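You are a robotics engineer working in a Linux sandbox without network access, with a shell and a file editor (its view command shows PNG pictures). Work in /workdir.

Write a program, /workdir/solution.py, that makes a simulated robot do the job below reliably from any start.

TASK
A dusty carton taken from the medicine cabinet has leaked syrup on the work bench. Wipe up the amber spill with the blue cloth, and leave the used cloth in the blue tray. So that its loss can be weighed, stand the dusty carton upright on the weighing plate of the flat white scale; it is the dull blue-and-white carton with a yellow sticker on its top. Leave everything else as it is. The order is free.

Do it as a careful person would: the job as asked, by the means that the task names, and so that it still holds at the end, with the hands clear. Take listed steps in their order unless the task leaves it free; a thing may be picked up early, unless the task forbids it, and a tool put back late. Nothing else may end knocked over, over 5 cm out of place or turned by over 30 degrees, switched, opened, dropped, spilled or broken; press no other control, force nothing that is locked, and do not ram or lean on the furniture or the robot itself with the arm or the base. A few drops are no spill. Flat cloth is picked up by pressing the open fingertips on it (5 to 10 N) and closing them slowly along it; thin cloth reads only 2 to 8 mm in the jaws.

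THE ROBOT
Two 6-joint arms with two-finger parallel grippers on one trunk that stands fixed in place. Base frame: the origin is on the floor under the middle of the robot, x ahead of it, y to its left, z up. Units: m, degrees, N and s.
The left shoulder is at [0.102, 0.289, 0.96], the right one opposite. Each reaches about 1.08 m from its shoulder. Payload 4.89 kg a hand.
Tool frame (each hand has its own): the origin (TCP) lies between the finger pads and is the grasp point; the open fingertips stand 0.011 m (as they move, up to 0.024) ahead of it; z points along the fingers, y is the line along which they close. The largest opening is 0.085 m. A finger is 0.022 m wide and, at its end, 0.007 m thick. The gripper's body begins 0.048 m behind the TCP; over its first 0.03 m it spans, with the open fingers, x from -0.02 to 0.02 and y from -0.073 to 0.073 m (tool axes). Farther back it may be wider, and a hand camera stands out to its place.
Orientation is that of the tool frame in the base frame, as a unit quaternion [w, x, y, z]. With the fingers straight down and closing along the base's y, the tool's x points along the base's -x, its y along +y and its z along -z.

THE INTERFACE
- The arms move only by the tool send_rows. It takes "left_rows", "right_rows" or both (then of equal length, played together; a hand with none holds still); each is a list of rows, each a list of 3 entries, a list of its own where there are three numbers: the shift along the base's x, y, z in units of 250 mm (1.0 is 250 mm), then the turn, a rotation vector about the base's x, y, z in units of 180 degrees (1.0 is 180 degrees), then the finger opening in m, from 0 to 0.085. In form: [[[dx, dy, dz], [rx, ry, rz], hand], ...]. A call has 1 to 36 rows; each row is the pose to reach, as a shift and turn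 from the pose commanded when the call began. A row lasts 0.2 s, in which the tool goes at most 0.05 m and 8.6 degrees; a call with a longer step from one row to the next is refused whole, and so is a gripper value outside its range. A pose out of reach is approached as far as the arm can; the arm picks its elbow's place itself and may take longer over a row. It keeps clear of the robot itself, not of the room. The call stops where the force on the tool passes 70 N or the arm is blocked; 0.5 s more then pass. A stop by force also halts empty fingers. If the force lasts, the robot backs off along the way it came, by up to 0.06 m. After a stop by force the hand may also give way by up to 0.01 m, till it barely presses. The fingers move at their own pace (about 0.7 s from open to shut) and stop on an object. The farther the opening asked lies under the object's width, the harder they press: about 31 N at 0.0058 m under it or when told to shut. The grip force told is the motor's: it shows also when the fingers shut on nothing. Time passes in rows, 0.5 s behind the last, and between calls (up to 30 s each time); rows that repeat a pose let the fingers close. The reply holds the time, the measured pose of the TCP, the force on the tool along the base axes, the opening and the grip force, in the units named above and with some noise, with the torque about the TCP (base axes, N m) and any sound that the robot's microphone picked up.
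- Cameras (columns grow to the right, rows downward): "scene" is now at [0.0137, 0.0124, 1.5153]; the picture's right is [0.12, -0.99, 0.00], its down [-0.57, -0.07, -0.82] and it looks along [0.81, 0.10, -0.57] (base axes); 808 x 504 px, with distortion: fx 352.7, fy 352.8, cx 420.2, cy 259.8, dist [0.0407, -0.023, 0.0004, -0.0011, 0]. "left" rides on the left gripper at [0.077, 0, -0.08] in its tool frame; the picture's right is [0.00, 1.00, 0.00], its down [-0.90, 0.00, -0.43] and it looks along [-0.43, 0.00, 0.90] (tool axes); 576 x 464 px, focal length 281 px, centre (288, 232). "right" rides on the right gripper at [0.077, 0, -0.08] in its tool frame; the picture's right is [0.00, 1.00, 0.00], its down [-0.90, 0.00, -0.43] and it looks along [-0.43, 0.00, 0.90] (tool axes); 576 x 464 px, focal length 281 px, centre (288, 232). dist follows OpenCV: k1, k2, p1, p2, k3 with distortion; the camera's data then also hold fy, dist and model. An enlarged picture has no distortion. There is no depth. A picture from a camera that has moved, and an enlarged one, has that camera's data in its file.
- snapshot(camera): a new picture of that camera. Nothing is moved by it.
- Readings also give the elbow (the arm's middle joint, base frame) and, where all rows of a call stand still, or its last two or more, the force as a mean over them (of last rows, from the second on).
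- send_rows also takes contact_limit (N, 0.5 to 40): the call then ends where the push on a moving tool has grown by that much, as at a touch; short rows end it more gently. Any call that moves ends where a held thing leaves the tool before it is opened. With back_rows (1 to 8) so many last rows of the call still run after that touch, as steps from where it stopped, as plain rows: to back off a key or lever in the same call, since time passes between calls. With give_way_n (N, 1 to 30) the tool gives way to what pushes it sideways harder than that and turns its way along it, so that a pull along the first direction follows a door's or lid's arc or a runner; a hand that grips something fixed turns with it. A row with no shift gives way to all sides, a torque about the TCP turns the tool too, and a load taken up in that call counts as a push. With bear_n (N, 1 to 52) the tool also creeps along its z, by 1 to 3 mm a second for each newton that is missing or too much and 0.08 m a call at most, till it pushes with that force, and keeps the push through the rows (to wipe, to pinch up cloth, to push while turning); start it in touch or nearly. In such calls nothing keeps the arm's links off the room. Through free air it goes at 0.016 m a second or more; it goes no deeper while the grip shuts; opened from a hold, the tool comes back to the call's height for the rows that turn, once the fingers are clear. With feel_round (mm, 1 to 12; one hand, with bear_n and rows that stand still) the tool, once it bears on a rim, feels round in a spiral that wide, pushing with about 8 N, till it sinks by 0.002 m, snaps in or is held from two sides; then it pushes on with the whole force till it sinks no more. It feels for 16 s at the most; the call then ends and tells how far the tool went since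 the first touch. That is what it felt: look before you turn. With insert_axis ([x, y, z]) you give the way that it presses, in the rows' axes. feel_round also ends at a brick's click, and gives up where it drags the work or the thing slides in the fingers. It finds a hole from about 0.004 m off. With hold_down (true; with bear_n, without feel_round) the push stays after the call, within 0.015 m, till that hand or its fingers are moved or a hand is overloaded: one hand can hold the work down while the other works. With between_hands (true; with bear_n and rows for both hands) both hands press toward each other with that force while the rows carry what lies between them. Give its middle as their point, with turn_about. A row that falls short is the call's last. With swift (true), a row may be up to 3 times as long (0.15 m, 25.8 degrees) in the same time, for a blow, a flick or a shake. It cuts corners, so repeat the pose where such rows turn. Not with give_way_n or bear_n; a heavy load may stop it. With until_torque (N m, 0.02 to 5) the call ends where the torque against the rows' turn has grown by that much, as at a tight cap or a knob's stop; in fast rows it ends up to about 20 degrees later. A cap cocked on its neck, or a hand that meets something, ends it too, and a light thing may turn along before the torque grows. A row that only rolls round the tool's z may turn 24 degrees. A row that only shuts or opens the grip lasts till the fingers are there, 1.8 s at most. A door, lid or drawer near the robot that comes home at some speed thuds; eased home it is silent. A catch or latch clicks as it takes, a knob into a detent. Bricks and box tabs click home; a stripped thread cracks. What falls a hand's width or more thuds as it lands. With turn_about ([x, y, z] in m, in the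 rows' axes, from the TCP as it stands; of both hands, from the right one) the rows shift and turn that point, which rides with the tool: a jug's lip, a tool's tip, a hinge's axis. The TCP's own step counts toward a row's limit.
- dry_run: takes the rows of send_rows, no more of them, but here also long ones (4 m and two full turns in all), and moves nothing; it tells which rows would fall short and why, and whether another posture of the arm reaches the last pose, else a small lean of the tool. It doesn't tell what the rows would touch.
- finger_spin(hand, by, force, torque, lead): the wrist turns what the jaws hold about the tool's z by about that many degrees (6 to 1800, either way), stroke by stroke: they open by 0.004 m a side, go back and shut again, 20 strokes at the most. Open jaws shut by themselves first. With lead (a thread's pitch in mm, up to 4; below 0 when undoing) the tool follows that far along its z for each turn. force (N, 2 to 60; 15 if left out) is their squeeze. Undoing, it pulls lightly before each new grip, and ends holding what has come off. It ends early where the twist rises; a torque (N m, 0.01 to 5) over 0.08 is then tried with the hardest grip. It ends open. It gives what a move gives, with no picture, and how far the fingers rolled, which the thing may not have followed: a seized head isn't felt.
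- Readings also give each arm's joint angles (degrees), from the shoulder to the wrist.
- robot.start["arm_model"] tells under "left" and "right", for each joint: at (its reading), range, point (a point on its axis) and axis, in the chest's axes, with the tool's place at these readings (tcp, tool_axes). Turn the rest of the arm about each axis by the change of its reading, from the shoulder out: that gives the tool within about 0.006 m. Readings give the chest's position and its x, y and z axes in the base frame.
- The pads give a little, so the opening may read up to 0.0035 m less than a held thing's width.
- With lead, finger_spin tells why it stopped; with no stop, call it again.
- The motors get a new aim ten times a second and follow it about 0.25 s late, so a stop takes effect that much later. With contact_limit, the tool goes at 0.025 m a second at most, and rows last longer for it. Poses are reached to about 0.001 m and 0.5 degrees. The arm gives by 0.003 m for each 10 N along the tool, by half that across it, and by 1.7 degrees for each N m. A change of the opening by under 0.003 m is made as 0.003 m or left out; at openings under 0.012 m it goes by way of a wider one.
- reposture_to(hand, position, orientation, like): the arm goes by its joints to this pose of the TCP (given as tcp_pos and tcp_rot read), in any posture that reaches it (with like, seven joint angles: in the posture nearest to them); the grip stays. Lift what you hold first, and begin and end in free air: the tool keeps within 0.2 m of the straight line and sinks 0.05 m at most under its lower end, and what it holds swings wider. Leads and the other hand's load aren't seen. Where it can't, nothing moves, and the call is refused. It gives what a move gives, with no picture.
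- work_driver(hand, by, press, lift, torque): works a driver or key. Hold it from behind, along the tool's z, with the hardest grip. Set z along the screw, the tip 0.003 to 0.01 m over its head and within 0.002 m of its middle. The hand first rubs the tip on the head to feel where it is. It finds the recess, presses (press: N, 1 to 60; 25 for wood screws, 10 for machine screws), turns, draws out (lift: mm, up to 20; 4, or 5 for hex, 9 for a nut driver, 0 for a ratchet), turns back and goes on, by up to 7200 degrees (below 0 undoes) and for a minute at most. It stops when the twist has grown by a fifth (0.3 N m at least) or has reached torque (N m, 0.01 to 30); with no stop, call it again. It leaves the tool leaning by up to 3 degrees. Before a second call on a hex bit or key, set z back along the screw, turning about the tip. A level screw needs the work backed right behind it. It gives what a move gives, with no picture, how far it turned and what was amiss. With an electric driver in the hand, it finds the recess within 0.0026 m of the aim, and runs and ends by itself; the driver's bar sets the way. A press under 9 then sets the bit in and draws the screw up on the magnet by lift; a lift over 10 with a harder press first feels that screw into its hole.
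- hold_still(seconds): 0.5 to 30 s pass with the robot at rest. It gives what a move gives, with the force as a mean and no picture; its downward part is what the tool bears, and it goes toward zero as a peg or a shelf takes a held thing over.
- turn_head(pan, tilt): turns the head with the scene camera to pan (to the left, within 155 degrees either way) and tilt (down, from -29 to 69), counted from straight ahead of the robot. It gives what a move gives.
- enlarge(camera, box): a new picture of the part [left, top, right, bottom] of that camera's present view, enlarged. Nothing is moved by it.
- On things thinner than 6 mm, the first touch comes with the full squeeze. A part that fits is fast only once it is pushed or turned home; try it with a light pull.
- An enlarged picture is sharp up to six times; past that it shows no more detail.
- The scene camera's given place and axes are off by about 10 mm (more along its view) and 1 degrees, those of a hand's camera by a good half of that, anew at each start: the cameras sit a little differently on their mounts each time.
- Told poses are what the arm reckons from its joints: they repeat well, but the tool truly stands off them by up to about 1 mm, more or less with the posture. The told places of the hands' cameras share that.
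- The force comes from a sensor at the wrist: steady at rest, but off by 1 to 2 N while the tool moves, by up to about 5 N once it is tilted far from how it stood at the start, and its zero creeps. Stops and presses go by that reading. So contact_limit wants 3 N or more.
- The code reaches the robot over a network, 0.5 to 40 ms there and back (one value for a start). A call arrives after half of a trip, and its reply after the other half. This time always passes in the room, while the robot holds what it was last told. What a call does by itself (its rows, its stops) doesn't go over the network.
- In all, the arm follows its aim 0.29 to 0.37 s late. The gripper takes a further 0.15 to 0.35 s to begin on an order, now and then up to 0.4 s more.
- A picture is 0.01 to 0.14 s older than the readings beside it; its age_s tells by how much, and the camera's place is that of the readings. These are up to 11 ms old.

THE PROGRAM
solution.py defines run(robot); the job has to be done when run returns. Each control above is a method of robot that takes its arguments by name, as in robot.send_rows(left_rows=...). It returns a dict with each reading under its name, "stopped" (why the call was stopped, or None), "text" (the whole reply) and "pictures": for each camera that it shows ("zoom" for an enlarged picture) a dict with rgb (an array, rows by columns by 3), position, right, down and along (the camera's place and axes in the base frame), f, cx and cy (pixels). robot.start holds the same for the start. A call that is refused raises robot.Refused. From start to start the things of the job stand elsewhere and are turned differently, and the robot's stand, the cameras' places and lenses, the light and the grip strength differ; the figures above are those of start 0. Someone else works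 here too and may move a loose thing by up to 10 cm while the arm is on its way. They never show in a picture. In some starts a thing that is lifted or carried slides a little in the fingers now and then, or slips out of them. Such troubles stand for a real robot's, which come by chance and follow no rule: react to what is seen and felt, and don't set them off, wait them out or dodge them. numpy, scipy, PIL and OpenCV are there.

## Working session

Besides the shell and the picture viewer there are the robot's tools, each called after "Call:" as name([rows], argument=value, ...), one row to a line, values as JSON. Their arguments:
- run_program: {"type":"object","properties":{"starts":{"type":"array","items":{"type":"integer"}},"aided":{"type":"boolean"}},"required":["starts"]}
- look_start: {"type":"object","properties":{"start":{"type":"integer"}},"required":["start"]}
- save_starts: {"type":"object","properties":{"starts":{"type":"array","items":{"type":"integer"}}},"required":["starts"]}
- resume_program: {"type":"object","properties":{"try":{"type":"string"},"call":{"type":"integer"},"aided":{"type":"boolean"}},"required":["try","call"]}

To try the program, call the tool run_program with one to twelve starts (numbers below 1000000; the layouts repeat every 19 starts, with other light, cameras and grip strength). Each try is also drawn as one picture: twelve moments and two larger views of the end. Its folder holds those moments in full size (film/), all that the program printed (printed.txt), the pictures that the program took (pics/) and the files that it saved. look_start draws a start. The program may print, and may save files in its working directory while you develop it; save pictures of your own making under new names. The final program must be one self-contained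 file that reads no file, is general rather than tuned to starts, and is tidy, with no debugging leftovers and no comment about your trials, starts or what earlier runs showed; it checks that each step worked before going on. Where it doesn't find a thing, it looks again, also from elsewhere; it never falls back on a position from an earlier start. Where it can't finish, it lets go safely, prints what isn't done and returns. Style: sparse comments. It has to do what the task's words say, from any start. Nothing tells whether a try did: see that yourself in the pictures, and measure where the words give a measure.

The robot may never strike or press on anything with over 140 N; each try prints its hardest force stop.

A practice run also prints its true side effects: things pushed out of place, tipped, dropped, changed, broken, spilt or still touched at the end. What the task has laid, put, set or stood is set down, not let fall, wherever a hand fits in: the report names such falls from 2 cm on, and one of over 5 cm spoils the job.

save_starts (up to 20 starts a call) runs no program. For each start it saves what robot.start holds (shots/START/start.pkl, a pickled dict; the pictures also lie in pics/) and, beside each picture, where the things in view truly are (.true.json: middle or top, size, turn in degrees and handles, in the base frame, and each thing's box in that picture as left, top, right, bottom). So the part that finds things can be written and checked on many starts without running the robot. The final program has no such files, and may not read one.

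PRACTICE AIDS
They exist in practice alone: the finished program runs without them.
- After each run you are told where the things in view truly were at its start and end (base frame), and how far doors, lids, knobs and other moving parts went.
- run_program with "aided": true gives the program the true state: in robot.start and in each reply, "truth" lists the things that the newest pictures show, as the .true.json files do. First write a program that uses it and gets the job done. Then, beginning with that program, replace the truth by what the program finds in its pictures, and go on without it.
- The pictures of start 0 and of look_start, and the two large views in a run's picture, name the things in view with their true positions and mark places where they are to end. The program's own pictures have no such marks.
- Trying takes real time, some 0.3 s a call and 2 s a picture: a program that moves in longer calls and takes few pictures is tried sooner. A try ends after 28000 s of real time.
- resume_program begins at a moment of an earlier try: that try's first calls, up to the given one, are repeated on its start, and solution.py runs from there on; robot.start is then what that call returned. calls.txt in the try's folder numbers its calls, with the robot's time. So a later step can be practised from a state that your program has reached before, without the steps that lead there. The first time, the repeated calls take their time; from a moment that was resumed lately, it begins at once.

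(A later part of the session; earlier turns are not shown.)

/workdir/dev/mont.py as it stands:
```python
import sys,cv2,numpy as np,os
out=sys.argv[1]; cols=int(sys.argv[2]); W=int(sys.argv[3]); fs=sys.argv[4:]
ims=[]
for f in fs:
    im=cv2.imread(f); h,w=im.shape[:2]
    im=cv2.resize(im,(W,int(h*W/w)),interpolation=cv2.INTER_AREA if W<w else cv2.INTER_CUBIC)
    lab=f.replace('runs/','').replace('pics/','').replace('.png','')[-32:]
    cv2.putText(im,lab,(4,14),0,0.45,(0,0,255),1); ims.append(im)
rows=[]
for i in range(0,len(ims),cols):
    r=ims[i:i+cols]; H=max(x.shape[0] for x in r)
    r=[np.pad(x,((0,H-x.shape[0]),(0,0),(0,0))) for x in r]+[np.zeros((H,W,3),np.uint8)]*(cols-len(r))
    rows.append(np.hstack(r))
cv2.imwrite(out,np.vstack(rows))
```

Call:
run_program(starts=[100,101,103,108], aided=true)

```text
start 100: the program ran to its end; ended at 156 s after 95 calls; force stops 0; side effects: none; picture: runs/006_start100/film.png
truly, at the start (base frame, m): cleaning cloth middle [1.009, 0.102, 0.81], its own corners [[1.099, 0.052, 0.804], [0.96, 0.02, 0.801], [0.897, 0.138, 0.801], [1.063, 0.194, 0.801]], 51% lying open; blue stock tray middle [0.743, 0.374, 0.825], turned 161.0 degrees; multivitamin carton dated 01/27 middle [0.864, -0.083, 0.855], turned -178.0 degrees; bench scale pan top [0.74, -0.298, 0.818], turned 180.0 degrees; bench scale tare button middle [0.685, -0.194, 0.819], slid to -0.0 (shut 0.0, open 0.002); bench scale middle [0.74, -0.28, 0.809], turned 180.0 degrees; multivitamin carton middle [0.94, -0.28, 0.855], turned -86.0 degrees; multivitamin carton middle [0.935, -0.19, 0.855], turned -97.0 degrees; vitamin C syrup carton middle [0.932, -0.37, 0.857], turned -79.0 degrees; multivitamin carton flap middle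 [0.94, 0.25, 0.911], turned to -0.0 degrees (shut 0.0, open 170.0); vitamin C syrup carton flap middle [0.94, 0.34, 0.915], turned to -0.0 degrees (shut 0.0, open 170.0); opened multivitamin carton middle [0.94, 0.25, 0.855], turned -90.0 degrees
truly, at the end (base frame, m): cleaning cloth middle [0.751, 0.371, 0.817], its own corners [[0.783, 0.392, 0.805], [0.704, 0.364, 0.805], [0.686, 0.319, 0.806], [0.75, 0.401, 0.805]], 28% lying open; blue stock tray middle [0.743, 0.374, 0.825], turned 161.0 degrees; multivitamin carton dated 01/27 middle [0.739, -0.3, 0.873], turned -178.0 degrees; bench scale pan top [0.74, -0.298, 0.818], turned 180.0 degrees
truly, parts that move: bench scale tare button slides from 0 (shut) to 2 (open) mm: -0 at the start, -0 to -0 on the way, -0 at the end; multivitamin carton flap turns from 0 (shut) to 170 (open) degrees: -0 at the start, -0 to -0 on the way, -0 at the end; vitamin C syrup carton flap turns from 0 (shut) to 170 (open) degrees: -0 at the start, -0 to -0 on the way, -0 at the end; middle bench drawer slides from 0 (shut) to 320 (open) mm: 0 at the start, 0 to 0 on the way, 0 at the end; spray bottle trigger turns from 0 (shut) to 20 (open) degrees: -0 at the start, -0 to -0 on the way, -0 at the end; cough syrup carton flap turns from 0 (shut) to 170 (open) degrees: 125 at the start, 125 to 125 on the way, 125 at the end; left bench drawer slides from 0 (shut) to 320 (open) mm: 0 at the start, 0 to 0 on the way, 0 at the end; hand rub pump slides from 0 (shut) to 13 (open) mm: -0 at the start, -0 to -0 on the way, -0 at the end

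start 101: the program ran to its end; ended at 155 s after 92 calls; force stops 0; side effects: none; picture: runs/006_start101/film.png
truly, at the start (base frame, m): cleaning cloth middle [1.009, 0.202, 0.81], its own corners [[1.099, 0.152, 0.804], [0.96, 0.12, 0.801], [0.897, 0.238, 0.801], [1.063, 0.294, 0.801]], 51% lying open; blue stock tray middle [0.724, 0.525, 0.825], turned 89.0 degrees; multivitamin carton dated 01/27 middle [0.864, -0.088, 0.855], turned -6.0 degrees; bench scale pan top [0.74, -0.198, 0.818], turned 180.0 degrees; bench scale tare button middle [0.685, -0.094, 0.819], slid to -0.0 (shut 0.0, open 0.002); vitamin C syrup carton flap middle [0.94, 0.44, 0.915], turned to -0.0 degrees (shut 0.0, open 170.0); multivitamin carton flap middle [0.94, 0.35, 0.911], turned to -0.0 degrees (shut 0.0, open 170.0); bench scale middle [0.74, -0.18, 0.809], turned 180.0 degrees; opened multivitamin carton middle [0.94, 0.35, 0.855], turned -90.0 degrees; opened vitamin C syrup carton middle [0.94, 0.44, 0.857], turned -94.0 degrees
truly, at the end (base frame, m): cleaning cloth middle [0.731, 0.518, 0.818], its own corners [[0.791, 0.506, 0.806], [0.688, 0.492, 0.805], [0.647, 0.474, 0.813], [0.73, 0.55, 0.806]], 27% lying open; blue stock tray middle [0.724, 0.525, 0.825], turned 89.0 degrees; multivitamin carton dated 01/27 middle [0.737, -0.196, 0.873], turned -6.0 degrees; bench scale pan top [0.738, -0.199, 0.818], turned -179.0 degrees
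truly, parts that move: bench scale tare button slides from 0 (shut) to 2 (open) mm: -0 at the start, -0 to -0 on the way, -0 at the end; vitamin C syrup carton flap turns from 0 (shut) to 170 (open) degrees: -0 at the start, -0 to -0 on the way, -0 at the end; multivitamin carton flap turns from 0 (shut) to 170 (open) degrees: -0 at the start, -0 to -0 on the way, -0 at the end; middle bench drawer slides from 0 (shut) to 320 (open) mm: 0 at the start, 0 to 0 on the way, 0 at the end; spray bottle trigger turns from 0 (shut) to 20 (open) degrees: -0 at the start, -0 to -0 on the way, -0 at the end; cough syrup carton flap turns from 0 (shut) to 170 (open) degrees: 125 at the start, 125 to 125 on the way, 125 at the end; left bench drawer slides from 0 (shut) to 320 (open) mm: 0 at the start, 0 to 0 on the way, 0 at the end; hand rub pump slides from 0 (shut) to 13 (open) mm: -0 at the start, -0 to -0 on the way, -0 at the end

start 103: the program ran to its end; ended at 265 s after 159 calls; force stops 0; side effects: none; picture: runs/006_start103/film.png
truly, at the start (base frame, m): cleaning cloth middle [1.009, 0.202, 0.81], its own corners [[1.099, 0.152, 0.804], [0.96, 0.12, 0.801], [0.896, 0.239, 0.801], [1.063, 0.294, 0.801]], 51% lying open; blue stock tray middle [0.77, 0.498, 0.825], turned 1.0 degrees; multivitamin carton dated 01/27 middle [0.726, 0.246, 0.855], turned -178.0 degrees; bench scale pan top [0.74, -0.198, 0.818], turned 180.0 degrees; bench scale tare button middle [0.685, -0.094, 0.819], slid to -0.0 (shut 0.0, open 0.002); vitamin C syrup carton flap middle [0.94, 0.44, 0.915], turned to -0.0 degrees (shut 0.0, open 170.0); bench scale middle [0.74, -0.18, 0.809], turned 180.0 degrees
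truly, at the end (base frame, m): cleaning cloth middle [0.809, 0.501, 0.821], its own corners [[0.833, 0.513, 0.805], [0.811, 0.503, 0.805], [0.751, 0.433, 0.809], [0.793, 0.538, 0.805]], 24% lying open; blue stock tray middle [0.77, 0.498, 0.825], turned 1.0 degrees; multivitamin carton dated 01/27 middle [0.74, -0.198, 0.873], turned 140.0 degrees; bench scale pan top [0.74, -0.198, 0.818], turned 180.0 degrees
truly, parts that move: bench scale tare button slides from 0 (shut) to 2 (open) mm: -0 at the start, -0 to -0 on the way, -0 at the end; vitamin C syrup carton flap turns from 0 (shut) to 170 (open) degrees: -0 at the start, -0 to -0 on the way, -0 at the end; middle bench drawer slides from 0 (shut) to 320 (open) mm: 0 at the start, 0 to 0 on the way, 0 at the end; multivitamin carton flap turns from 0 (shut) to 170 (open) degrees: -0 at the start, -0 to -0 on the way, -0 at the end; cough syrup carton flap turns from 0 (shut) to 170 (open) degrees: 125 at the start, 125 to 125 on the way, 125 at the end; left bench drawer slides from 0 (shut) to 320 (open) mm: 0 at the start, 0 to 0 on the way, 0 at the end; spray bottle trigger turns from 0 (shut) to 20 (open) degrees: -0 at the start, -0 to -0 on the way, -0 at the end; hand rub pump slides from 0 (shut) to 13 (open) mm: -0 at the start, -0 to -0 on the way, -0 at the end

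start 108: the program ran to its end; ended at 216 s after 121 calls; force stops 0; side effects: none; picture: runs/006_start108/film.png
truly, at the start (base frame, m): cleaning cloth middle [1.009, 0.202, 0.81], its own corners [[1.099, 0.152, 0.804], [0.96, 0.12, 0.801], [0.897, 0.238, 0.801], [1.063, 0.294, 0.801]], 51% lying open; blue stock tray middle [0.773, 0.543, 0.825], turned 169.0 degrees; multivitamin carton dated 01/27 middle [0.637, 0.151, 0.855], turned 112.0 degrees; bench scale pan top [0.74, -0.198, 0.818], turned 180.0 degrees; bench scale tare button middle [0.685, -0.094, 0.819], slid to -0.0 (shut 0.0, open 0.002); bench scale middle [0.74, -0.18, 0.809], turned 180.0 degrees; vitamin C syrup carton flap middle [0.94, 0.44, 0.915], turned to -0.0 degrees (shut 0.0, open 170.0); multivitamin carton flap middle [0.94, 0.35, 0.911], turned to -0.0 degrees (shut 0.0, open 170.0); opened vitamin C syrup carton middle [0.94, 0.44, 0.857], turned -94.0 degrees; opened multivitamin carton middle [0.94, 0.35, 0.855], turned -90.0 degrees; multivitamin carton middle [0.935, -0.09, 0.855], turned -97.0 degrees; left bench drawer middle [0.816, 0.378, 0.678], slid to 0.0 (shut 0.0, open 0.32); multivitamin carton middle [0.94, -0.18, 0.855], turned -86.0 degrees
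truly, at the end (base frame, m): cleaning cloth middle [0.784, 0.546, 0.818], its own corners [[0.819, 0.553, 0.805], [0.737, 0.528, 0.805], [0.766, 0.487, 0.806], [0.778, 0.578, 0.805]], 25% lying open; blue stock tray middle [0.773, 0.543, 0.825], turned 169.0 degrees; multivitamin carton dated 01/27 middle [0.738, -0.196, 0.873], turned 112.0 degrees; bench scale pan top [0.74, -0.198, 0.818], turned 180.0 degrees
truly, parts that move: bench scale tare button slides from 0 (shut) to 2 (open) mm: -0 at the start, -0 to -0 on the way, -0 at the end; vitamin C syrup carton flap turns from 0 (shut) to 170 (open) degrees: -0 at the start, -0 to -0 on the way, -0 at the end; multivitamin carton flap turns from 0 (shut) to 170 (open) degrees: -0 at the start, -0 to -0 on the way, -0 at the end; left bench drawer slides from 0 (shut) to 320 (open) mm: 0 at the start, 0 to 0 on the way, 0 at the end; middle bench drawer slides from 0 (shut) to 320 (open) mm: 0 at the start, 0 to 0 on the way, 0 at the end; cough syrup carton flap turns from 0 (shut) to 170 (open) degrees: 125 at the start, 125 to 125 on the way, 125 at the end; spray bottle trigger turns from 0 (shut) to 20 (open) degrees: -0 at the start, -0 to -0 on the way, -0 at the end; hand rub pump slides from 0 (shut) to 13 (open) mm: -0 at the start, -0 to -0 on the way, -0 at the end
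```

```bash
cd /workdir; grep -v "cleaning cloth" runs/006_start103/log.txt | cut -c1-190
```

```text
  1 turn_head {'pan': 6.469751311300398, 'tilt': 38.94423839308682}
      TRUTH blue stock tra ([0.77, 0.498, 0.825], 1.0, 0)
      TRUTH multivitamin c ([0.726, 0.246, 0.855], -178.0, 0)
      TRUTH bench scale pa ([0.74, -0.198, 0.818], 180.0, None)
  2 snapshot {'camera': 'scene'}
  3    3.0 l 5  [0.4493, 0.5703, 1.1498] F [-0.1, -0.7, 0.1] w 0.0853  
  4    6.4 r 14  [0.4499, -0.5702, 1.1504] F [0.1, 0.3, 0.8] w 0.0853  
  5 enlarge {'camera': 'scene', 'box': [185, 188, 661, 352]}
    find_carton P([0.73  0.217 0.91 ] 90 s0.89)
  6 enlarge {'camera': 'scene', 'box': [185, 188, 661, 352]}
    find_scale P([ 0.748 -0.212  0.818] 90 s0.59)
  7 enlarge {'camera': 'scene', 'box': [185, 188, 661, 352]}
  8   11.7 r 13  [0.7484, -0.2114, 1.0474] F [-0.3, -0.1, 0.3] w 0.0853  
  9 snapshot {'camera': 'right'}
    mount [0.    0.    0.003]
    find_carton None
    find_scale P([ 0.74  -0.18   0.818] 90 s0.48)
    plan_grasp [left, [0.73  0.217 0.888], tool(0,10), tool(-42,10)]
 10   15.9 r 13  [0.4494, -0.5705, 1.1502] F [0.3, -0.1, 0.3] w 0.0853  
 11   19.4 l 13  [0.7307, 0.2163, 1.0498] F [-0.2, 0.0, 0.2] w 0.0853  
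 12 snapshot {'camera': 'left'}
    mount [-0.003  0.007  0.014]
    find_carton P([0.728 0.246 0.9  ] 92 s0.95)
    plan_grasp [left, [0.726 0.245 0.888], tool(1,10), tool(-42,10)]
 13   21.7 l 4  [0.7261, 0.246, 0.9583] F [-0.7, -0.5, 0.6] w 0.0725  
 14 snapshot {'camera': 'left'}
    find_carton P([0.729 0.246 0.904] 91 s0.94)
    plan_grasp [left, [0.725 0.246 0.888], tool(0,10), tool(-42,10)]
 15   23.3 l 2  [0.7252, 0.2457, 0.9376] F [-0.8, -0.7, 0.5] w 0.0725  
 16   26.3 l 12 {'contact_limit': 5} [0.7252, 0.2457, 0.8872] F [-0.7, -0.7, 0.6] w 0.0725  
 17 snapshot {'camera': 'left'}
    in_hand P([0.731 0.247 0.906] 88 s0.65)
 18   28.0 l 1  [0.7252, 0.2457, 0.8873] F [-0.4, -0.8, 0.9] w 0.0452  
      TRUTH multivitamin c ([0.726, 0.246, 0.855], -179.0, 0)
 19 snapshot {'camera': 'left'}
    in_hand P([0.728 0.246 0.908] 90 s0.56)
    way_round [0.703 0.234 0.887]
 20 snapshot {'camera': 'left'}
    in_hand P([0.728 0.246 0.908] 90 s0.56)
 21   30.2 l 3  [0.7251, 0.2457, 0.8972] F [-0.6, -0.7, -1.5] w 0.0452  
      TRUTH multivitamin c ([0.726, 0.246, 0.865], -179.0, 0)
 22   32.3 l 7 {'contact_limit': 3} [0.7028, 0.2342, 0.8979] F [-0.4, -0.2, -0.6] w 0.0452  
      TRUTH multivitamin c ([0.704, 0.234, 0.865], 175.0, 0)
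 23 snapshot {'camera': 'left'}
    in_hand P([0.706 0.233 0.918] 84 s0.53)
 24   35.5 l 12 {'contact_limit': 3} [0.7072, 0.1845, 0.8972] F [-0.8, 0.1, -1.3] w 0.0452  
      TRUTH multivitamin c ([0.708, 0.185, 0.865], 170.0, 0)
 25 snapshot {'camera': 'left'}
    in_hand P([0.708 0.183 0.918] 79 s0.57)
 26   38.8 l 12 {'contact_limit': 3} [0.7115, 0.1352, 0.8962] F [-0.7, -0.1, -0.8] w 0.0452  
      TRUTH multivitamin c ([0.712, 0.135, 0.864], 165.0, 0)
 27 snapshot {'camera': 'left'}
    in_hand P([0.715 0.134 0.916] 75 s0.50)
 28   42.1 l 12 {'contact_limit': 3} [0.7159, 0.0849, 0.8972] F [-0.9, -0.1, -1.4] w 0.0452  
      TRUTH multivitamin c ([0.716, 0.085, 0.865], 160.0, 0)
 29 snapshot {'camera': 'left'}
    in_hand P([0.718 0.084 0.918] 68 s0.55)
 30   45.4 l 12 {'contact_limit': 3} [0.7196, 0.0354, 0.897] F [-0.7, 0.1, -1.1] w 0.0452  
      TRUTH multivitamin c ([0.72, 0.035, 0.865], 156.0, 0)
 31 snapshot {'camera': 'left'}
    in_hand P([0.72  0.035 0.919] 64 s0.53)
 32   47.1 l 4  [0.7202, 0.0347, 0.9145] F [-0.4, -0.4, -0.7] w 0.0452  
      TRUTH multivitamin c ([0.72, 0.035, 0.882], 156.0, 0)
 33   50.0 l 11 {'contact_limit': 3} [0.7235, -0.0142, 0.9137] F [-1.0, -0.1, -1.3] w 0.0452  
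      TRUTH multivitamin c ([0.724, -0.014, 0.882], 151.0, 0)
 34 snapshot {'camera': 'left'}
    in_hand P([ 0.722 -0.014  0.936] 61 s0.53)
    find_scale None
 35   53.3 l 12 {'contact_limit': 3} [0.7281, -0.0636, 0.9132] F [-0.7, 0.0, -1.6] w 0.0452  
      TRUTH multivitamin c ([0.729, -0.064, 0.881], 147.0, 0)
 36 snapshot {'camera': 'left'}
    in_hand P([ 0.728 -0.064  0.935] 55 s0.55)
    find_scale None
 37   56.7 l 12 {'contact_limit': 3} [0.7325, -0.1142, 0.9139] F [-0.3, 0.5, -1.0] w 0.0452  
      TRUTH multivitamin c ([0.733, -0.114, 0.882], 144.0, 0)
 38 snapshot {'camera': 'left'}
    in_hand P([ 0.734 -0.117  0.934] 51 s0.55)
    find_scale P([ 0.74  -0.18   0.818] 90 s0.32)
 39   60.1 l 12 {'contact_limit': 3} [0.7373, -0.1633, 0.9155] F [-0.2, 0.2, -1.2] w 0.0452  
      TRUTH multivitamin c ([0.738, -0.164, 0.883], 140.0, 0)
 40 snapshot {'camera': 'left'}
    in_hand P([ 0.731 -0.159  0.942] 49 s0.47)
!!! Retry the carton slid in the fingers
 41   61.8 l 25 {'contact_limit': 4} [0.7372, -0.1632, 0.9053] F [-0.3, 0.1, 1.4] w 0.0452 stopped in row 5 (left hand): the force on the tool changed by as much as was asked; the c 
      TRUTH multivitamin c ([0.738, -0.164, 0.873], 140.0, 0)
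 42   63.3 l 1  [0.7373, -0.1632, 0.9053] F [-0.4, 0.4, 0.7] w 0.0725  
 43   65.0 l 5  [0.7258, -0.1532, 0.9901] F [0.1, 0.1, -0.3] w 0.0725  
 44   69.8 l 21  [0.4497, 0.5696, 1.15] F [0.1, -0.5, 0.7] w 0.0853  
 45 enlarge {'camera': 'scene', 'box': [185, 188, 661, 352]}
    find_carton P([ 0.769 -0.199  0.91 ] 49 s0.90)
 46 enlarge {'camera': 'scene', 'box': [185, 188, 661, 352]}
    find_scale P([ 0.748 -0.212  0.818] 90 s0.56)
 47 enlarge {'camera': 'scene', 'box': [185, 188, 661, 352]}
 48   75.4 r 13  [0.7486, -0.2113, 1.0474] F [-0.7, -0.7, -0.2] w 0.0853  
 49 snapshot {'camera': 'right'}
    find_carton P([ 0.74  -0.162  0.921] 50 s0.95)
    find_scale P([ 0.74  -0.18   0.818] 90 s0.42)
    plan_grasp [right, [ 0.74  -0.162  0.895], tool(-40,-0), tool(-40,-0)]
 50   77.0 r 3  [0.74, -0.1621, 1.0612] F [0.1, -0.1, -0.3] w 0.0853  
 51 snapshot {'camera': 'right'}
    find_carton P([ 0.742 -0.162  0.918] 50 s0.96)
    plan_grasp [right, [ 0.738 -0.164  0.902], tool(-40,-0), tool(-40,-0)]
 52   79.6 r 9  [0.7374, -0.1633, 0.9723] F [-0.3, -0.5, 0.4] w 0.0725  
 53 snapshot {'camera': 'right'}
    find_carton P([ 0.739 -0.167  0.922] 50 s0.96)
    plan_grasp [right, [ 0.737 -0.165  0.902], tool(-40,-0), tool(-40,-0)]
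 54   81.0 r 2  [0.7372, -0.1655, 0.9522] F [-0.6, -0.1, 0.5] w 0.0725  
 55   84.1 r 12 {'contact_limit': 5} [0.737, -0.1649, 0.902] F [-0.5, -0.1, 0.4] w 0.0725  
 56 snapshot {'camera': 'right'}
    in_hand P([ 0.739 -0.166  0.924] 50 s0.81)
 57   85.8 r 1  [0.737, -0.1649, 0.9021] F [-0.6, -0.1, 0.6] w 0.0447  
      TRUTH multivitamin c ([0.737, -0.164, 0.873], 140.0, 1)
 58 snapshot {'camera': 'right'}
    in_hand P([ 0.737 -0.167  0.925] 49 s0.73)
    way_round [ 0.738 -0.181  0.902]
 59 snapshot {'camera': 'right'}
    in_hand P([ 0.738 -0.167  0.925] 49 s0.74)
    find_scale P([ 0.738 -0.182  0.818] 90 s0.28)
 60   87.9 r 3  [0.7367, -0.1647, 0.9118] F [-0.2, 0.1, -1.6] w 0.0447  
      TRUTH multivitamin c ([0.737, -0.164, 0.883], 140.0, 1)
 61   90.2 r 8 {'contact_limit': 3} [0.7396, -0.1979, 0.9131] F [-0.2, -0.1, -1.8] w 0.0447  
      TRUTH multivitamin c ([0.739, -0.198, 0.884], 140.0, 0)
 62 snapshot {'camera': 'right'}
    in_hand P([ 0.74  -0.2    0.935] 50 s0.73)
    find_scale None
 63   92.0 r 25 {'contact_limit': 4} [0.74, -0.1977, 0.9022] F [-0.4, -0.1, 0.6] w 0.0447 stopped in row 5 (right hand): the force on the tool changed by as much as was asked; the  
      TRUTH multivitamin c ([0.74, -0.198, 0.873], 140.0, 0)
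 64   93.2 r 1  [0.74, -0.1976, 0.9023] F [-0.1, -0.3, 0.4] w 0.0725  
 65   94.9 r 5  [0.7396, -0.1977, 0.9899] F [0.3, 0.2, 0.1] w 0.0725  
 66 snapshot {'camera': 'right'}
    find_carton P([ 0.741 -0.201  0.921] 50 s0.96)
    find_scale P([ 0.738 -0.182  0.818] 90 s0.36)
 67   98.6 r 14  [0.4502, -0.5692, 1.15] F [0.2, -0.1, 0.1] w 0.0853  
 68 enlarge {'camera': 'scene', 'box': [185, 188, 661, 352]}
    find_spill blob([0.778 0.129 0.8  ] n945)
 69 enlarge {'camera': 'scene', 'box': [185, 188, 661, 352]}
    find_tray P([0.774 0.46  0.85 ] -88 s0.75)
 70  101.7 l 10  [0.7738, 0.4597, 1.1193] F [-0.3, -0.1, 0.5] w 0.0853  
 71 snapshot {'camera': 'left'}
    find_tray P([0.769 0.498 0.85 ] -88 s1.00)
 72  104.5 l 10  [0.7778, 0.1293, 1.0201] F [-0.2, 0.0, 0.4] w 0.0853  
 73 snapshot {'camera': 'left'}
    find_spill blob([0.769 0.159 0.8  ] n978)
 74  108.4 l 16  [0.4504, 0.5706, 1.1504] F [0.2, -0.3, 0.7] w 0.0853  
 75 enlarge {'camera': 'scene', 'box': [199, 187, 674, 350]}
    find_cloth blob([0.997 0.203 0.81 ] n5824)
 76  112.6 l 17  [0.9303, 0.2185, 0.9974] F [-0.5, 0.1, 0.8] w 0.0853  
 77 snapshot {'camera': 'left'}
    find_cloth blob([0.998 0.209 0.81 ] n5338)
    plan_pinch [[0.998 0.209 0.81 ], tool(-13,15)]
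 78  114.2 l 4  [0.9726, 0.2144, 0.9074] F [-0.5, -0.4, 1.0] w 0.0853  
 79 snapshot {'camera': 'left'}
    find_cloth blob([0.999 0.208 0.81 ] n5245)
 80  115.9 l 5  [0.9985, 0.2088, 0.8496] F [-0.5, 0.0, 0.8] w 0.0853  
 81  119.0 l 14 {'contact_limit': 5} [0.9987, 0.2085, 0.8136] F [-1.0, 0.0, 2.3] w 0.0853 stopped in row 13 (left hand): the force on the tool changed by as much as was asked; the  
 82  124.8 l 14 {'bear_n': 6} [0.9966, 0.2092, 0.8269] F [-2.2, 0.4, 6.6] w 0.0049  
 83  127.1 l 8  [0.9525, 0.2199, 0.986] F [-0.7, -0.2, 0.8] w 0.0049  
 84  129.1 l 7  [0.7697, 0.1595, 0.9858] F [0.2, -0.4, 0.2] w 0.0049  
 85  130.8 l 5  [0.7694, 0.1589, 0.8503] F [-0.4, -0.5, 0.9] w 0.0049  
 86  133.0 l 12 {'contact_limit': 5} [0.7694, 0.159, 0.8282] F [-0.8, -0.3, 1.5] w 0.0049 stopped in row 9 (left hand): the force on the tool changed by as much as was asked; the c 
 87  137.7 l 20 {'bear_n': 8} [0.7597, 0.1536, 0.8274] F [-0.2, 2.4, 7.3] w 0.0049  
 88  138.9 l 3  [0.7589, 0.1527, 0.8828] F [0.1, -0.3, -0.2] w 0.0049  
 89  140.6 l 5  [0.7588, 0.1529, 0.9901] F [0.3, 0.0, -0.1] w 0.0049  
 90  142.7 l 7  [0.7697, 0.3597, 1.0103] F [-0.6, -0.3, 0.5] w 0.0049  
 91 enlarge {'camera': 'scene', 'box': [343, 223, 461, 322]}
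    puddles [[0.732 0.156 0.8  ], [0.806 0.142 0.8  ]]
 92  144.8 l 7  [0.732, 0.1559, 1.0101] F [-0.3, 0.3, 0.2] w 0.0049  
 93  146.7 l 6  [0.732, 0.1563, 0.8501] F [-0.1, 0.0, 1.2] w 0.0049  
 94  149.0 l 12 {'contact_limit': 5} [0.7318, 0.1563, 0.828] F [-0.7, -0.1, 2.6] w 0.0049 stopped in row 9 (left hand): the force on the tool changed by as much as was asked; the c 
 95  153.6 l 20 {'bear_n': 8} [0.7216, 0.1513, 0.827] F [-0.9, 2.7, 7.0] w 0.0049  
 96  154.9 l 3  [0.7215, 0.1503, 0.8834] F [-0.4, -0.2, 0.4] w 0.0049  
 97  156.4 l 4  [0.806, 0.142, 0.8835] F [-0.3, -0.6, 0.6] w 0.0049  
 98  157.4 l 2  [0.806, 0.1416, 0.8503] F [-0.3, -0.3, 1.4] w 0.0049  
 99  159.7 l 12 {'contact_limit': 5} [0.8063, 0.1411, 0.8291] F [-0.8, 0.1, 3.0] w 0.0049 stopped in row 9 (left hand): the force on the tool changed by as much as was asked; the c 
100  164.3 l 20 {'bear_n': 8} [0.7957, 0.1374, 0.8271] F [-0.4, 3.3, 8.5] w 0.0049  
101  165.6 l 3  [0.7949, 0.1358, 0.8834] F [-0.1, -0.3, 0.2] w 0.0049  
102  167.2 l 5  [0.795, 0.1357, 0.9903] F [0.2, 0.1, 0.3] w 0.0049  
103  169.5 l 8  [0.7694, 0.3595, 1.0103] F [0.0, -0.5, 0.6] w 0.0049  
104 enlarge {'camera': 'scene', 'box': [343, 223, 461, 322]}
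    puddles [[0.73  0.115 0.8  ], [0.699 0.156 0.8  ]]
105  172.1 l 9  [0.7303, 0.1147, 1.0097] F [-0.3, -0.2, 0.0] w 0.0049  
106  173.9 l 6  [0.7297, 0.1159, 0.85] F [-0.3, -0.4, 0.6] w 0.0049  
107  176.0 l 11 {'contact_limit': 5} [0.7302, 0.1157, 0.8289] F [0.1, 0.2, 2.4] w 0.0049 stopped in row 8 (left hand): the force on the tool changed by as much as was asked; the c 
108  180.7 l 20 {'bear_n': 8} [0.7194, 0.1103, 0.8273] F [-1.0, 4.4, 9.4] w 0.0049  
109  181.9 l 3  [0.7184, 0.1088, 0.8835] F [0.0, -0.2, -0.1] w 0.0049  
110  183.2 l 3  [0.6998, 0.1562, 0.8837] F [-0.1, -0.7, 0.5] w 0.0049  
111  184.3 l 2  [0.6995, 0.1561, 0.8503] F [-0.6, -0.3, 1.1] w 0.0049  
112  186.5 l 12 {'contact_limit': 5} [0.6994, 0.1559, 0.8275] F [-0.3, -0.2, 1.8] w 0.0049 stopped in row 9 (left hand): the force on the tool changed by as much as was asked; the c 
113  191.2 l 20 {'bear_n': 8} [0.6901, 0.1518, 0.8271] F [-0.6, 3.0, 9.3] w 0.0049  
114  192.4 l 3  [0.6889, 0.1505, 0.8836] F [0.0, -0.1, -0.3] w 0.0049  
115  194.1 l 5  [0.6889, 0.1502, 0.9898] F [0.0, -0.3, 0.4] w 0.0049  
116  196.4 l 8  [0.7695, 0.3597, 1.0104] F [0.0, -0.5, 0.7] w 0.0049  
117 enlarge {'camera': 'scene', 'box': [343, 223, 461, 322]}
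    puddles []
118  197.5 l 2  [0.7696, 0.3597, 1.0196] F [0.2, -0.5, -0.1] w 0.0049  
119  199.2 l 5  [0.7695, 0.498, 1.0198] F [-0.2, -0.3, 0.6] w 0.0049  
120 snapshot {'camera': 'left'}
    find_tray P([0.768 0.498 0.85 ] -88 s0.77)
121  201.1 l 6  [0.7689, 0.4979, 0.8705] F [0.0, 0.1, 0.8] w 0.0049  
122  204.1 l 14 {'contact_limit': 4} [0.7695, 0.498, 0.8317] F [-0.9, -0.1, 2.2] w 0.0049 stopped in row 12 (left hand): the force on the tool changed by as much as was asked; the  
123  205.8 l 1  [0.7689, 0.4979, 0.831] F [0.1, -0.1, 0.8] w 0.0719  
124  208.0 l 8  [0.7687, 0.4977, 0.9904] F [-0.3, -0.3, 0.7] w 0.0719  
125  209.7 l 5  [0.7682, 0.4976, 1.1196] F [-0.2, 0.0, 0.1] w 0.0853  
126 snapshot {'camera': 'left'}
    find_tray P([0.768 0.497 0.85 ] -88 s1.00)
    find_cloth None
!!! Retry the cloth is not in the tray
127  212.5 l 10  [0.4501, 0.5708, 1.1506] F [0.4, -0.3, 0.5] w 0.0853  
128 enlarge {'camera': 'scene', 'box': [199, 187, 674, 350]}
    find_cloth blob([0.792 0.506 0.81 ] n1486)
129  215.4 l 11  [0.7919, 0.5061, 1.0094] F [-0.4, 0.2, 0.7] w 0.0853  
130 snapshot {'camera': 'left'}
    find_cloth blob([0.797 0.512 0.81 ] n815)
    plan_pinch [[0.717 0.522 0.81 ], tool(7,-0)]
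131  217.2 l 5  [0.7167, 0.5219, 0.9103] F [-0.1, -0.2, 0.6] w 0.0853  
132 snapshot {'camera': 'left'}
    find_cloth None
!!! Retry the cloth is not where it was seen
133  218.9 l 5  [0.7167, 0.5219, 0.9896] F [-0.1, -0.3, 0.5] w 0.0853  
134  221.3 l 9  [0.45, 0.5702, 1.1505] F [0.5, -0.5, 0.7] w 0.0853  
135 enlarge {'camera': 'scene', 'box': [199, 187, 674, 350]}
    find_cloth blob([0.791 0.506 0.81 ] n1655)
136  225.2 l 11  [0.7903, 0.5061, 1.0097] F [-0.5, -0.1, 0.2] w 0.0853  
137 snapshot {'camera': 'left'}
    find_cloth blob([0.799 0.512 0.81 ] n845)
    plan_pinch [[0.719 0.512 0.81 ], tool(7,-0)]
138  227.8 l 5  [0.7196, 0.5109, 0.9098] F [-0.4, 0.1, 0.7] w 0.0853  
139 snapshot {'camera': 'left'}
    find_cloth blob([0.818 0.51  0.81 ] n964)
140  229.3 l 4  [0.7189, 0.5116, 0.8499] F [-0.4, 0.2, 0.8] w 0.0853  
141  232.1 l 14 {'contact_limit': 5} [0.7192, 0.5115, 0.8157] F [-0.3, 0.2, 2.4] w 0.0853 stopped in row 11 (left hand): the force on the tool changed by as much as was asked; the  
142  238.2 l 14 {'bear_n': 6} [0.7199, 0.512, 0.829] F [-1.3, 0.1, 4.9] w 0.0023  
143  240.5 l 8  [0.7192, 0.5137, 0.9879] F [0.0, 0.5, 0.0] w 0.0023  
144  241.5 l 2  [0.7193, 0.514, 1.0195] F [0.0, -0.1, 0.2] w 0.0023  
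145  242.8 l 3  [0.7681, 0.4955, 1.0201] F [-0.2, 0.0, 0.2] w 0.0023  
146 snapshot {'camera': 'left'}
    find_tray P([0.767 0.498 0.85 ] -88 s0.88)
147  244.8 l 6  [0.7684, 0.4962, 0.8703] F [-0.8, -0.4, 0.6] w 0.0023  
148  247.9 l 14 {'contact_limit': 4} [0.7686, 0.4963, 0.8291] F [0.3, -0.1, 1.9] w 0.0023 stopped in row 13 (left hand): the force on the tool changed by as much as was asked; the  
149  249.6 l 1  [0.7686, 0.4963, 0.829] F [0.6, 0.2, 0.3] w 0.0719  
150  251.8 l 8  [0.7688, 0.4959, 0.9904] F [-0.2, -0.1, 0.1] w 0.0719  
151  253.5 l 5  [0.7673, 0.4974, 1.1195] F [-0.2, 0.0, 0.5] w 0.0853  
152 snapshot {'camera': 'left'}
    find_tray P([0.768 0.497 0.85 ] -88 s0.97)
    find_cloth blob([0.815 0.514 0.81 ] n1761)
153  256.3 l 10  [0.4495, 0.5706, 1.1495] F [0.0, -0.1, 0.3] w 0.0853  
154 enlarge {'camera': 'scene', 'box': [199, 187, 674, 350]}
    find_carton P([ 0.763 -0.204  0.91 ] 48 s0.89)
155 enlarge {'camera': 'scene', 'box': [199, 187, 674, 350]}
    find_scale P([ 0.738 -0.182  0.818] 90 s0.56)
156 enlarge {'camera': 'scene', 'box': [199, 187, 674, 350]}
157  261.7 r 14  [0.7376, -0.1822, 1.0478] F [-0.6, -0.5, 0.6] w 0.0853  
158 snapshot {'camera': 'right'}
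    find_carton P([ 0.744 -0.197  0.917] 50 s0.95)
    find_scale P([ 0.74  -0.18   0.818] 90 s0.46)
159  265.4 r 14  [0.4499, -0.57, 1.15] F [-0.1, -0.3, 0.5] w 0.0853  
```

View /workdir/runs/006_start103/film.png

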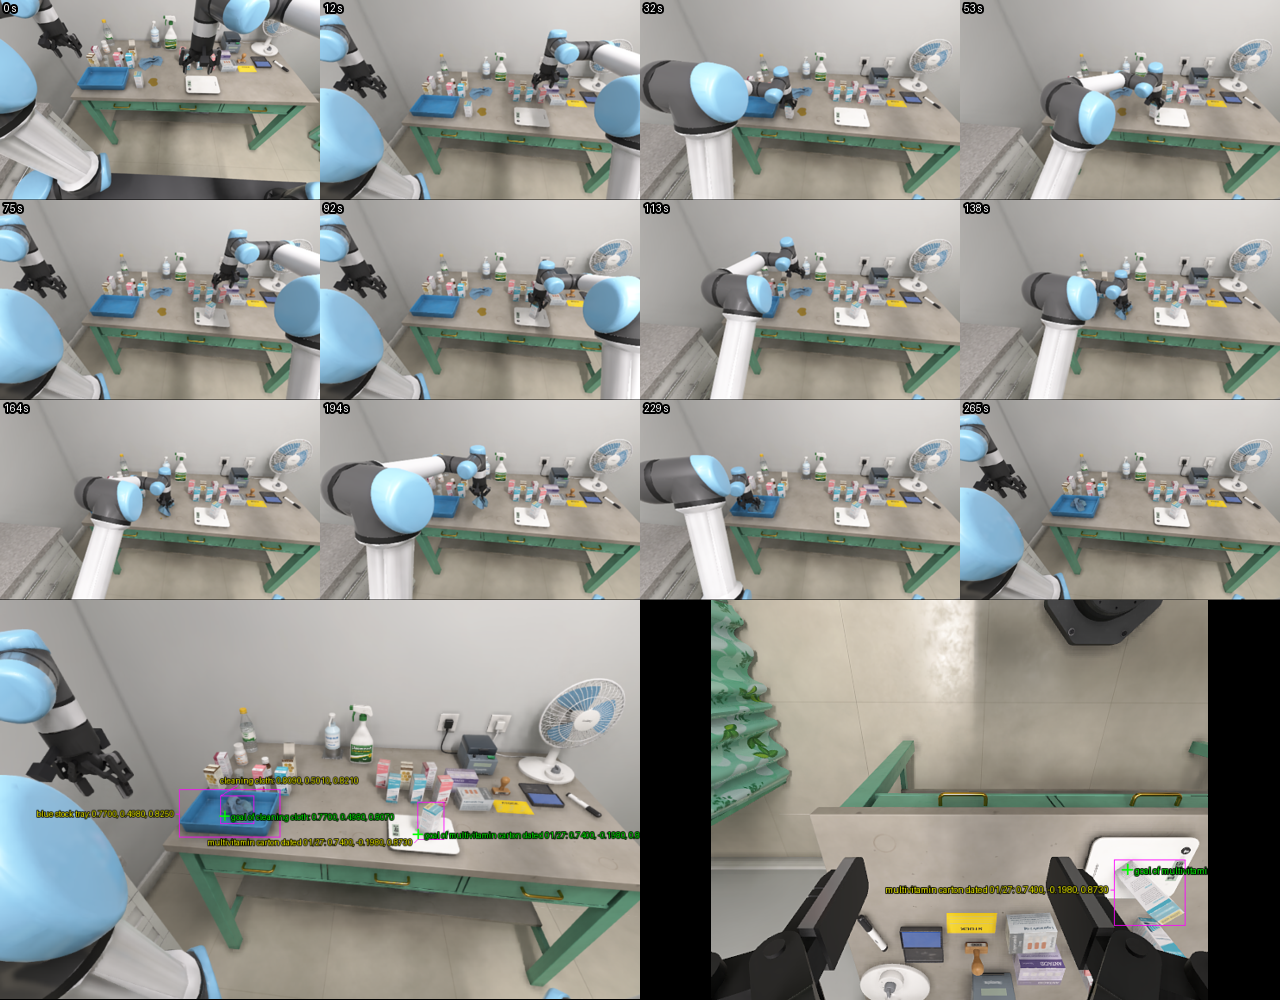

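```bash
cd /workdir; for s in 100 101 108; do echo == $s; grep -n "!!!\|puddles\|find_cloth\|mount" runs/006_start$s/log.txt | cut -c1-160; done; grep -v "cleaning cloth" runs/006_start101/log.txt | sed -n 25,62p | cut -c1-150; ls runs/006_start103/pics | grep png | tr '\n' ' '
```

```text
== 100
16:    mount [ 0.007 -0.002 -0.014]
84:    mount [-0.003  0.     0.002]
91:    find_cloth blob([0.989 0.106 0.81 ] n5339)
94:    find_cloth blob([1.    0.111 0.81 ] n5357)
98:    find_cloth blob([1.001 0.107 0.81 ] n5506)
121:    puddles [[0.725 0.075 0.8  ], [0.81  0.074 0.8  ], [0.796 0.03  0.8  ]]
158:    puddles []
175:    find_cloth blob([0.751 0.369 0.81 ] n2988)
== 101
16:    mount [ 0.006 -0.     0.   ]
79:    mount [-0.003  0.002 -0.001]
86:    find_cloth blob([1.01  0.211 0.81 ] n6319)
89:    find_cloth blob([1.002 0.211 0.81 ] n5342)
93:    find_cloth blob([1.001 0.209 0.81 ] n5402)
115:    puddles [[0.825 0.165 0.8  ], [0.712 0.131 0.8  ], [0.741 0.166 0.8  ]]
151:    puddles []
169:    find_cloth blob([0.729 0.522 0.81 ] n2768)
== 108
16:    mount [-0.004 -0.004 -0.002]
96:    mount [-0.003  0.     0.005]
103:    find_cloth blob([0.999 0.203 0.81 ] n5777)
106:    find_cloth blob([1.001 0.207 0.81 ] n5387)
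110:    find_cloth blob([1.001 0.207 0.81 ] n5406)
132:    puddles [[0.748 0.118 0.8  ], [0.72  0.173 0.8  ], [0.828 0.167 0.8  ]]
168:    puddles [[0.743 0.09  0.8  ]]
184:    puddles [[0.702 0.193 0.8  ], [0.703 0.164 0.8  ]]
211:    puddles []
229:    find_cloth blob([0.825 0.552 0.81 ] n860)
    find_carton P([ 0.867 -0.088  0.905] 265 s0.92)
    plan_grasp [right, [ 0.865 -0.087  0.884], tool(-5,-0), tool(-5,-0)]
 14   18.1 r 2  [0.8651, -0.0879, 0.9342] F [0.6, -0.5, 0.2] w 0.072  
 15   21.1 r 12 {'contact_limit': 5} [0.8647, -0.0872, 0.8838] F [0.6, -0.1, 0.1] w 0.072  
 16 snapshot {'camera': 'right'}
    in_hand P([ 0.866 -0.089  0.907] 265 s0.85)
 17   22.7 r 1  [0.8648, -0.0874, 0.8839] F [0.2, -0.6, 0.6] w 0.0452  
      TRUTH multivitamin c ([0.864, -0.088, 0.855], -5.0, 0)
 18 snapshot {'camera': 'right'}
    in_hand P([ 0.866 -0.088  0.907] 265 s0.80)
    way_round [ 0.802 -0.142  0.884]
 19 snapshot {'camera': 'right'}
    in_hand P([ 0.866 -0.088  0.907] 265 s0.80)
    find_scale None
 20   25.5 r 6  [0.8645, -0.0868, 0.912] F [0.3, 0.0, -1.6] w 0.0452  
      TRUTH multivitamin c ([0.862, -0.087, 0.862], -6.0, 0)
 21   27.2 r 12 {'contact_limit': 3} [0.8513, -0.0992, 0.9126] F [0.4, -0.2, -1.2] w 0.0452 stopped in row 6 (right hand): the force on the tool chang
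      TRUTH multivitamin c ([0.849, -0.099, 0.863], -6.0, 0)
      TRUTH bench scale pa ([0.738, -0.199, 0.818], -179.0, None)
 22 snapshot {'camera': 'right'}
    in_hand P([ 0.85  -0.099  0.915] 266 s0.91)
    find_scale None
 23   29.1 r 5  [0.8514, -0.099, 0.9365] F [0.4, 0.3, -1.8] w 0.0452  
      TRUTH multivitamin c ([0.849, -0.099, 0.886], -6.0, 0)
 24   32.1 r 12 {'contact_limit': 3} [0.8135, -0.1318, 0.9367] F [0.3, 0.0, -1.6] w 0.0452  
      TRUTH multivitamin c ([0.811, -0.132, 0.887], -6.0, 0)
 25 snapshot {'camera': 'right'}
    in_hand P([ 0.813 -0.131  0.939] 265 s0.92)
    find_scale P([ 0.736 -0.18   0.818] 92 s0.26)
 26   35.5 r 12 {'contact_limit': 3} [0.7761, -0.1645, 0.9369] F [0.9, -0.1, -1.5] w 0.0452  
      TRUTH multivitamin c ([0.773, -0.164, 0.887], -6.0, 0)
 27 snapshot {'camera': 'right'}
    in_hand P([ 0.776 -0.164  0.939] 264 s0.94)
    find_scale P([ 0.738 -0.18   0.818] 90 s0.35)
 28   38.5 r 11 {'contact_limit': 3} [0.7397, -0.1957, 0.938] F [0.4, 0.2, -1.6] w 0.0452  
      TRUTH multivitamin c ([0.737, -0.196, 0.888], -6.0, 0)
 29 snapshot {'camera': 'right'}
    in_hand P([ 0.74  -0.195  0.94 ] 265 s0.92)
000_left.png 000_right.png 000_scene.png 002_scene.png 006_zoom.png 007_zoom.png 008_zoom.png 011_right.png 015_left.png 017_left.png 021_left.png 023_left.png 024_left.png 028_left.png 030_left.png 033_left.png 035_left.png 038_left.png 041_left.png 044_left.png 046_left.png 049_left.png 055_zoom.png 056_zoom.png 057_zoom.png 060_right.png 062_right.png 064_right.png 068_right.png 070_right.png 071_right.png 075_right.png 080_right.png 083_zoom.png 084_zoom.png 086_left.png 089_left.png 091_zoom.png 094_left.png 096_left.png 111_zoom.png 127_zoom.png 143_zoom.png 146_left.png 153_left.png 155_zoom.png 157_left.png 160_left.png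 163_zoom.png 165_left.png 167_left.png 176_left.png 182_left.png 185_zoom.png 186_zoom.png 187_zoom.png 189_right.png 
```

```bash
cd /workdir; L() { ls runs/006_start$1/pics/*$2.png | tail -$3 | head -1; }; python3 dev/mont.py dev/m0.png 4 480 runs/006_start103/pics/{049_left,146_left,153_left,160_left,163_zoom,182_left,111_zoom,143_zoom}.png $(L 100 left 1) $(L 101 left 1) $(L 108 left 1) $(L 108 zoom 3) $(L 100 zoom 4) $(L 101 zoom 4) $(L 108 zoom 4) $(L 108 zoom 5)
```

```text
(no output)
```

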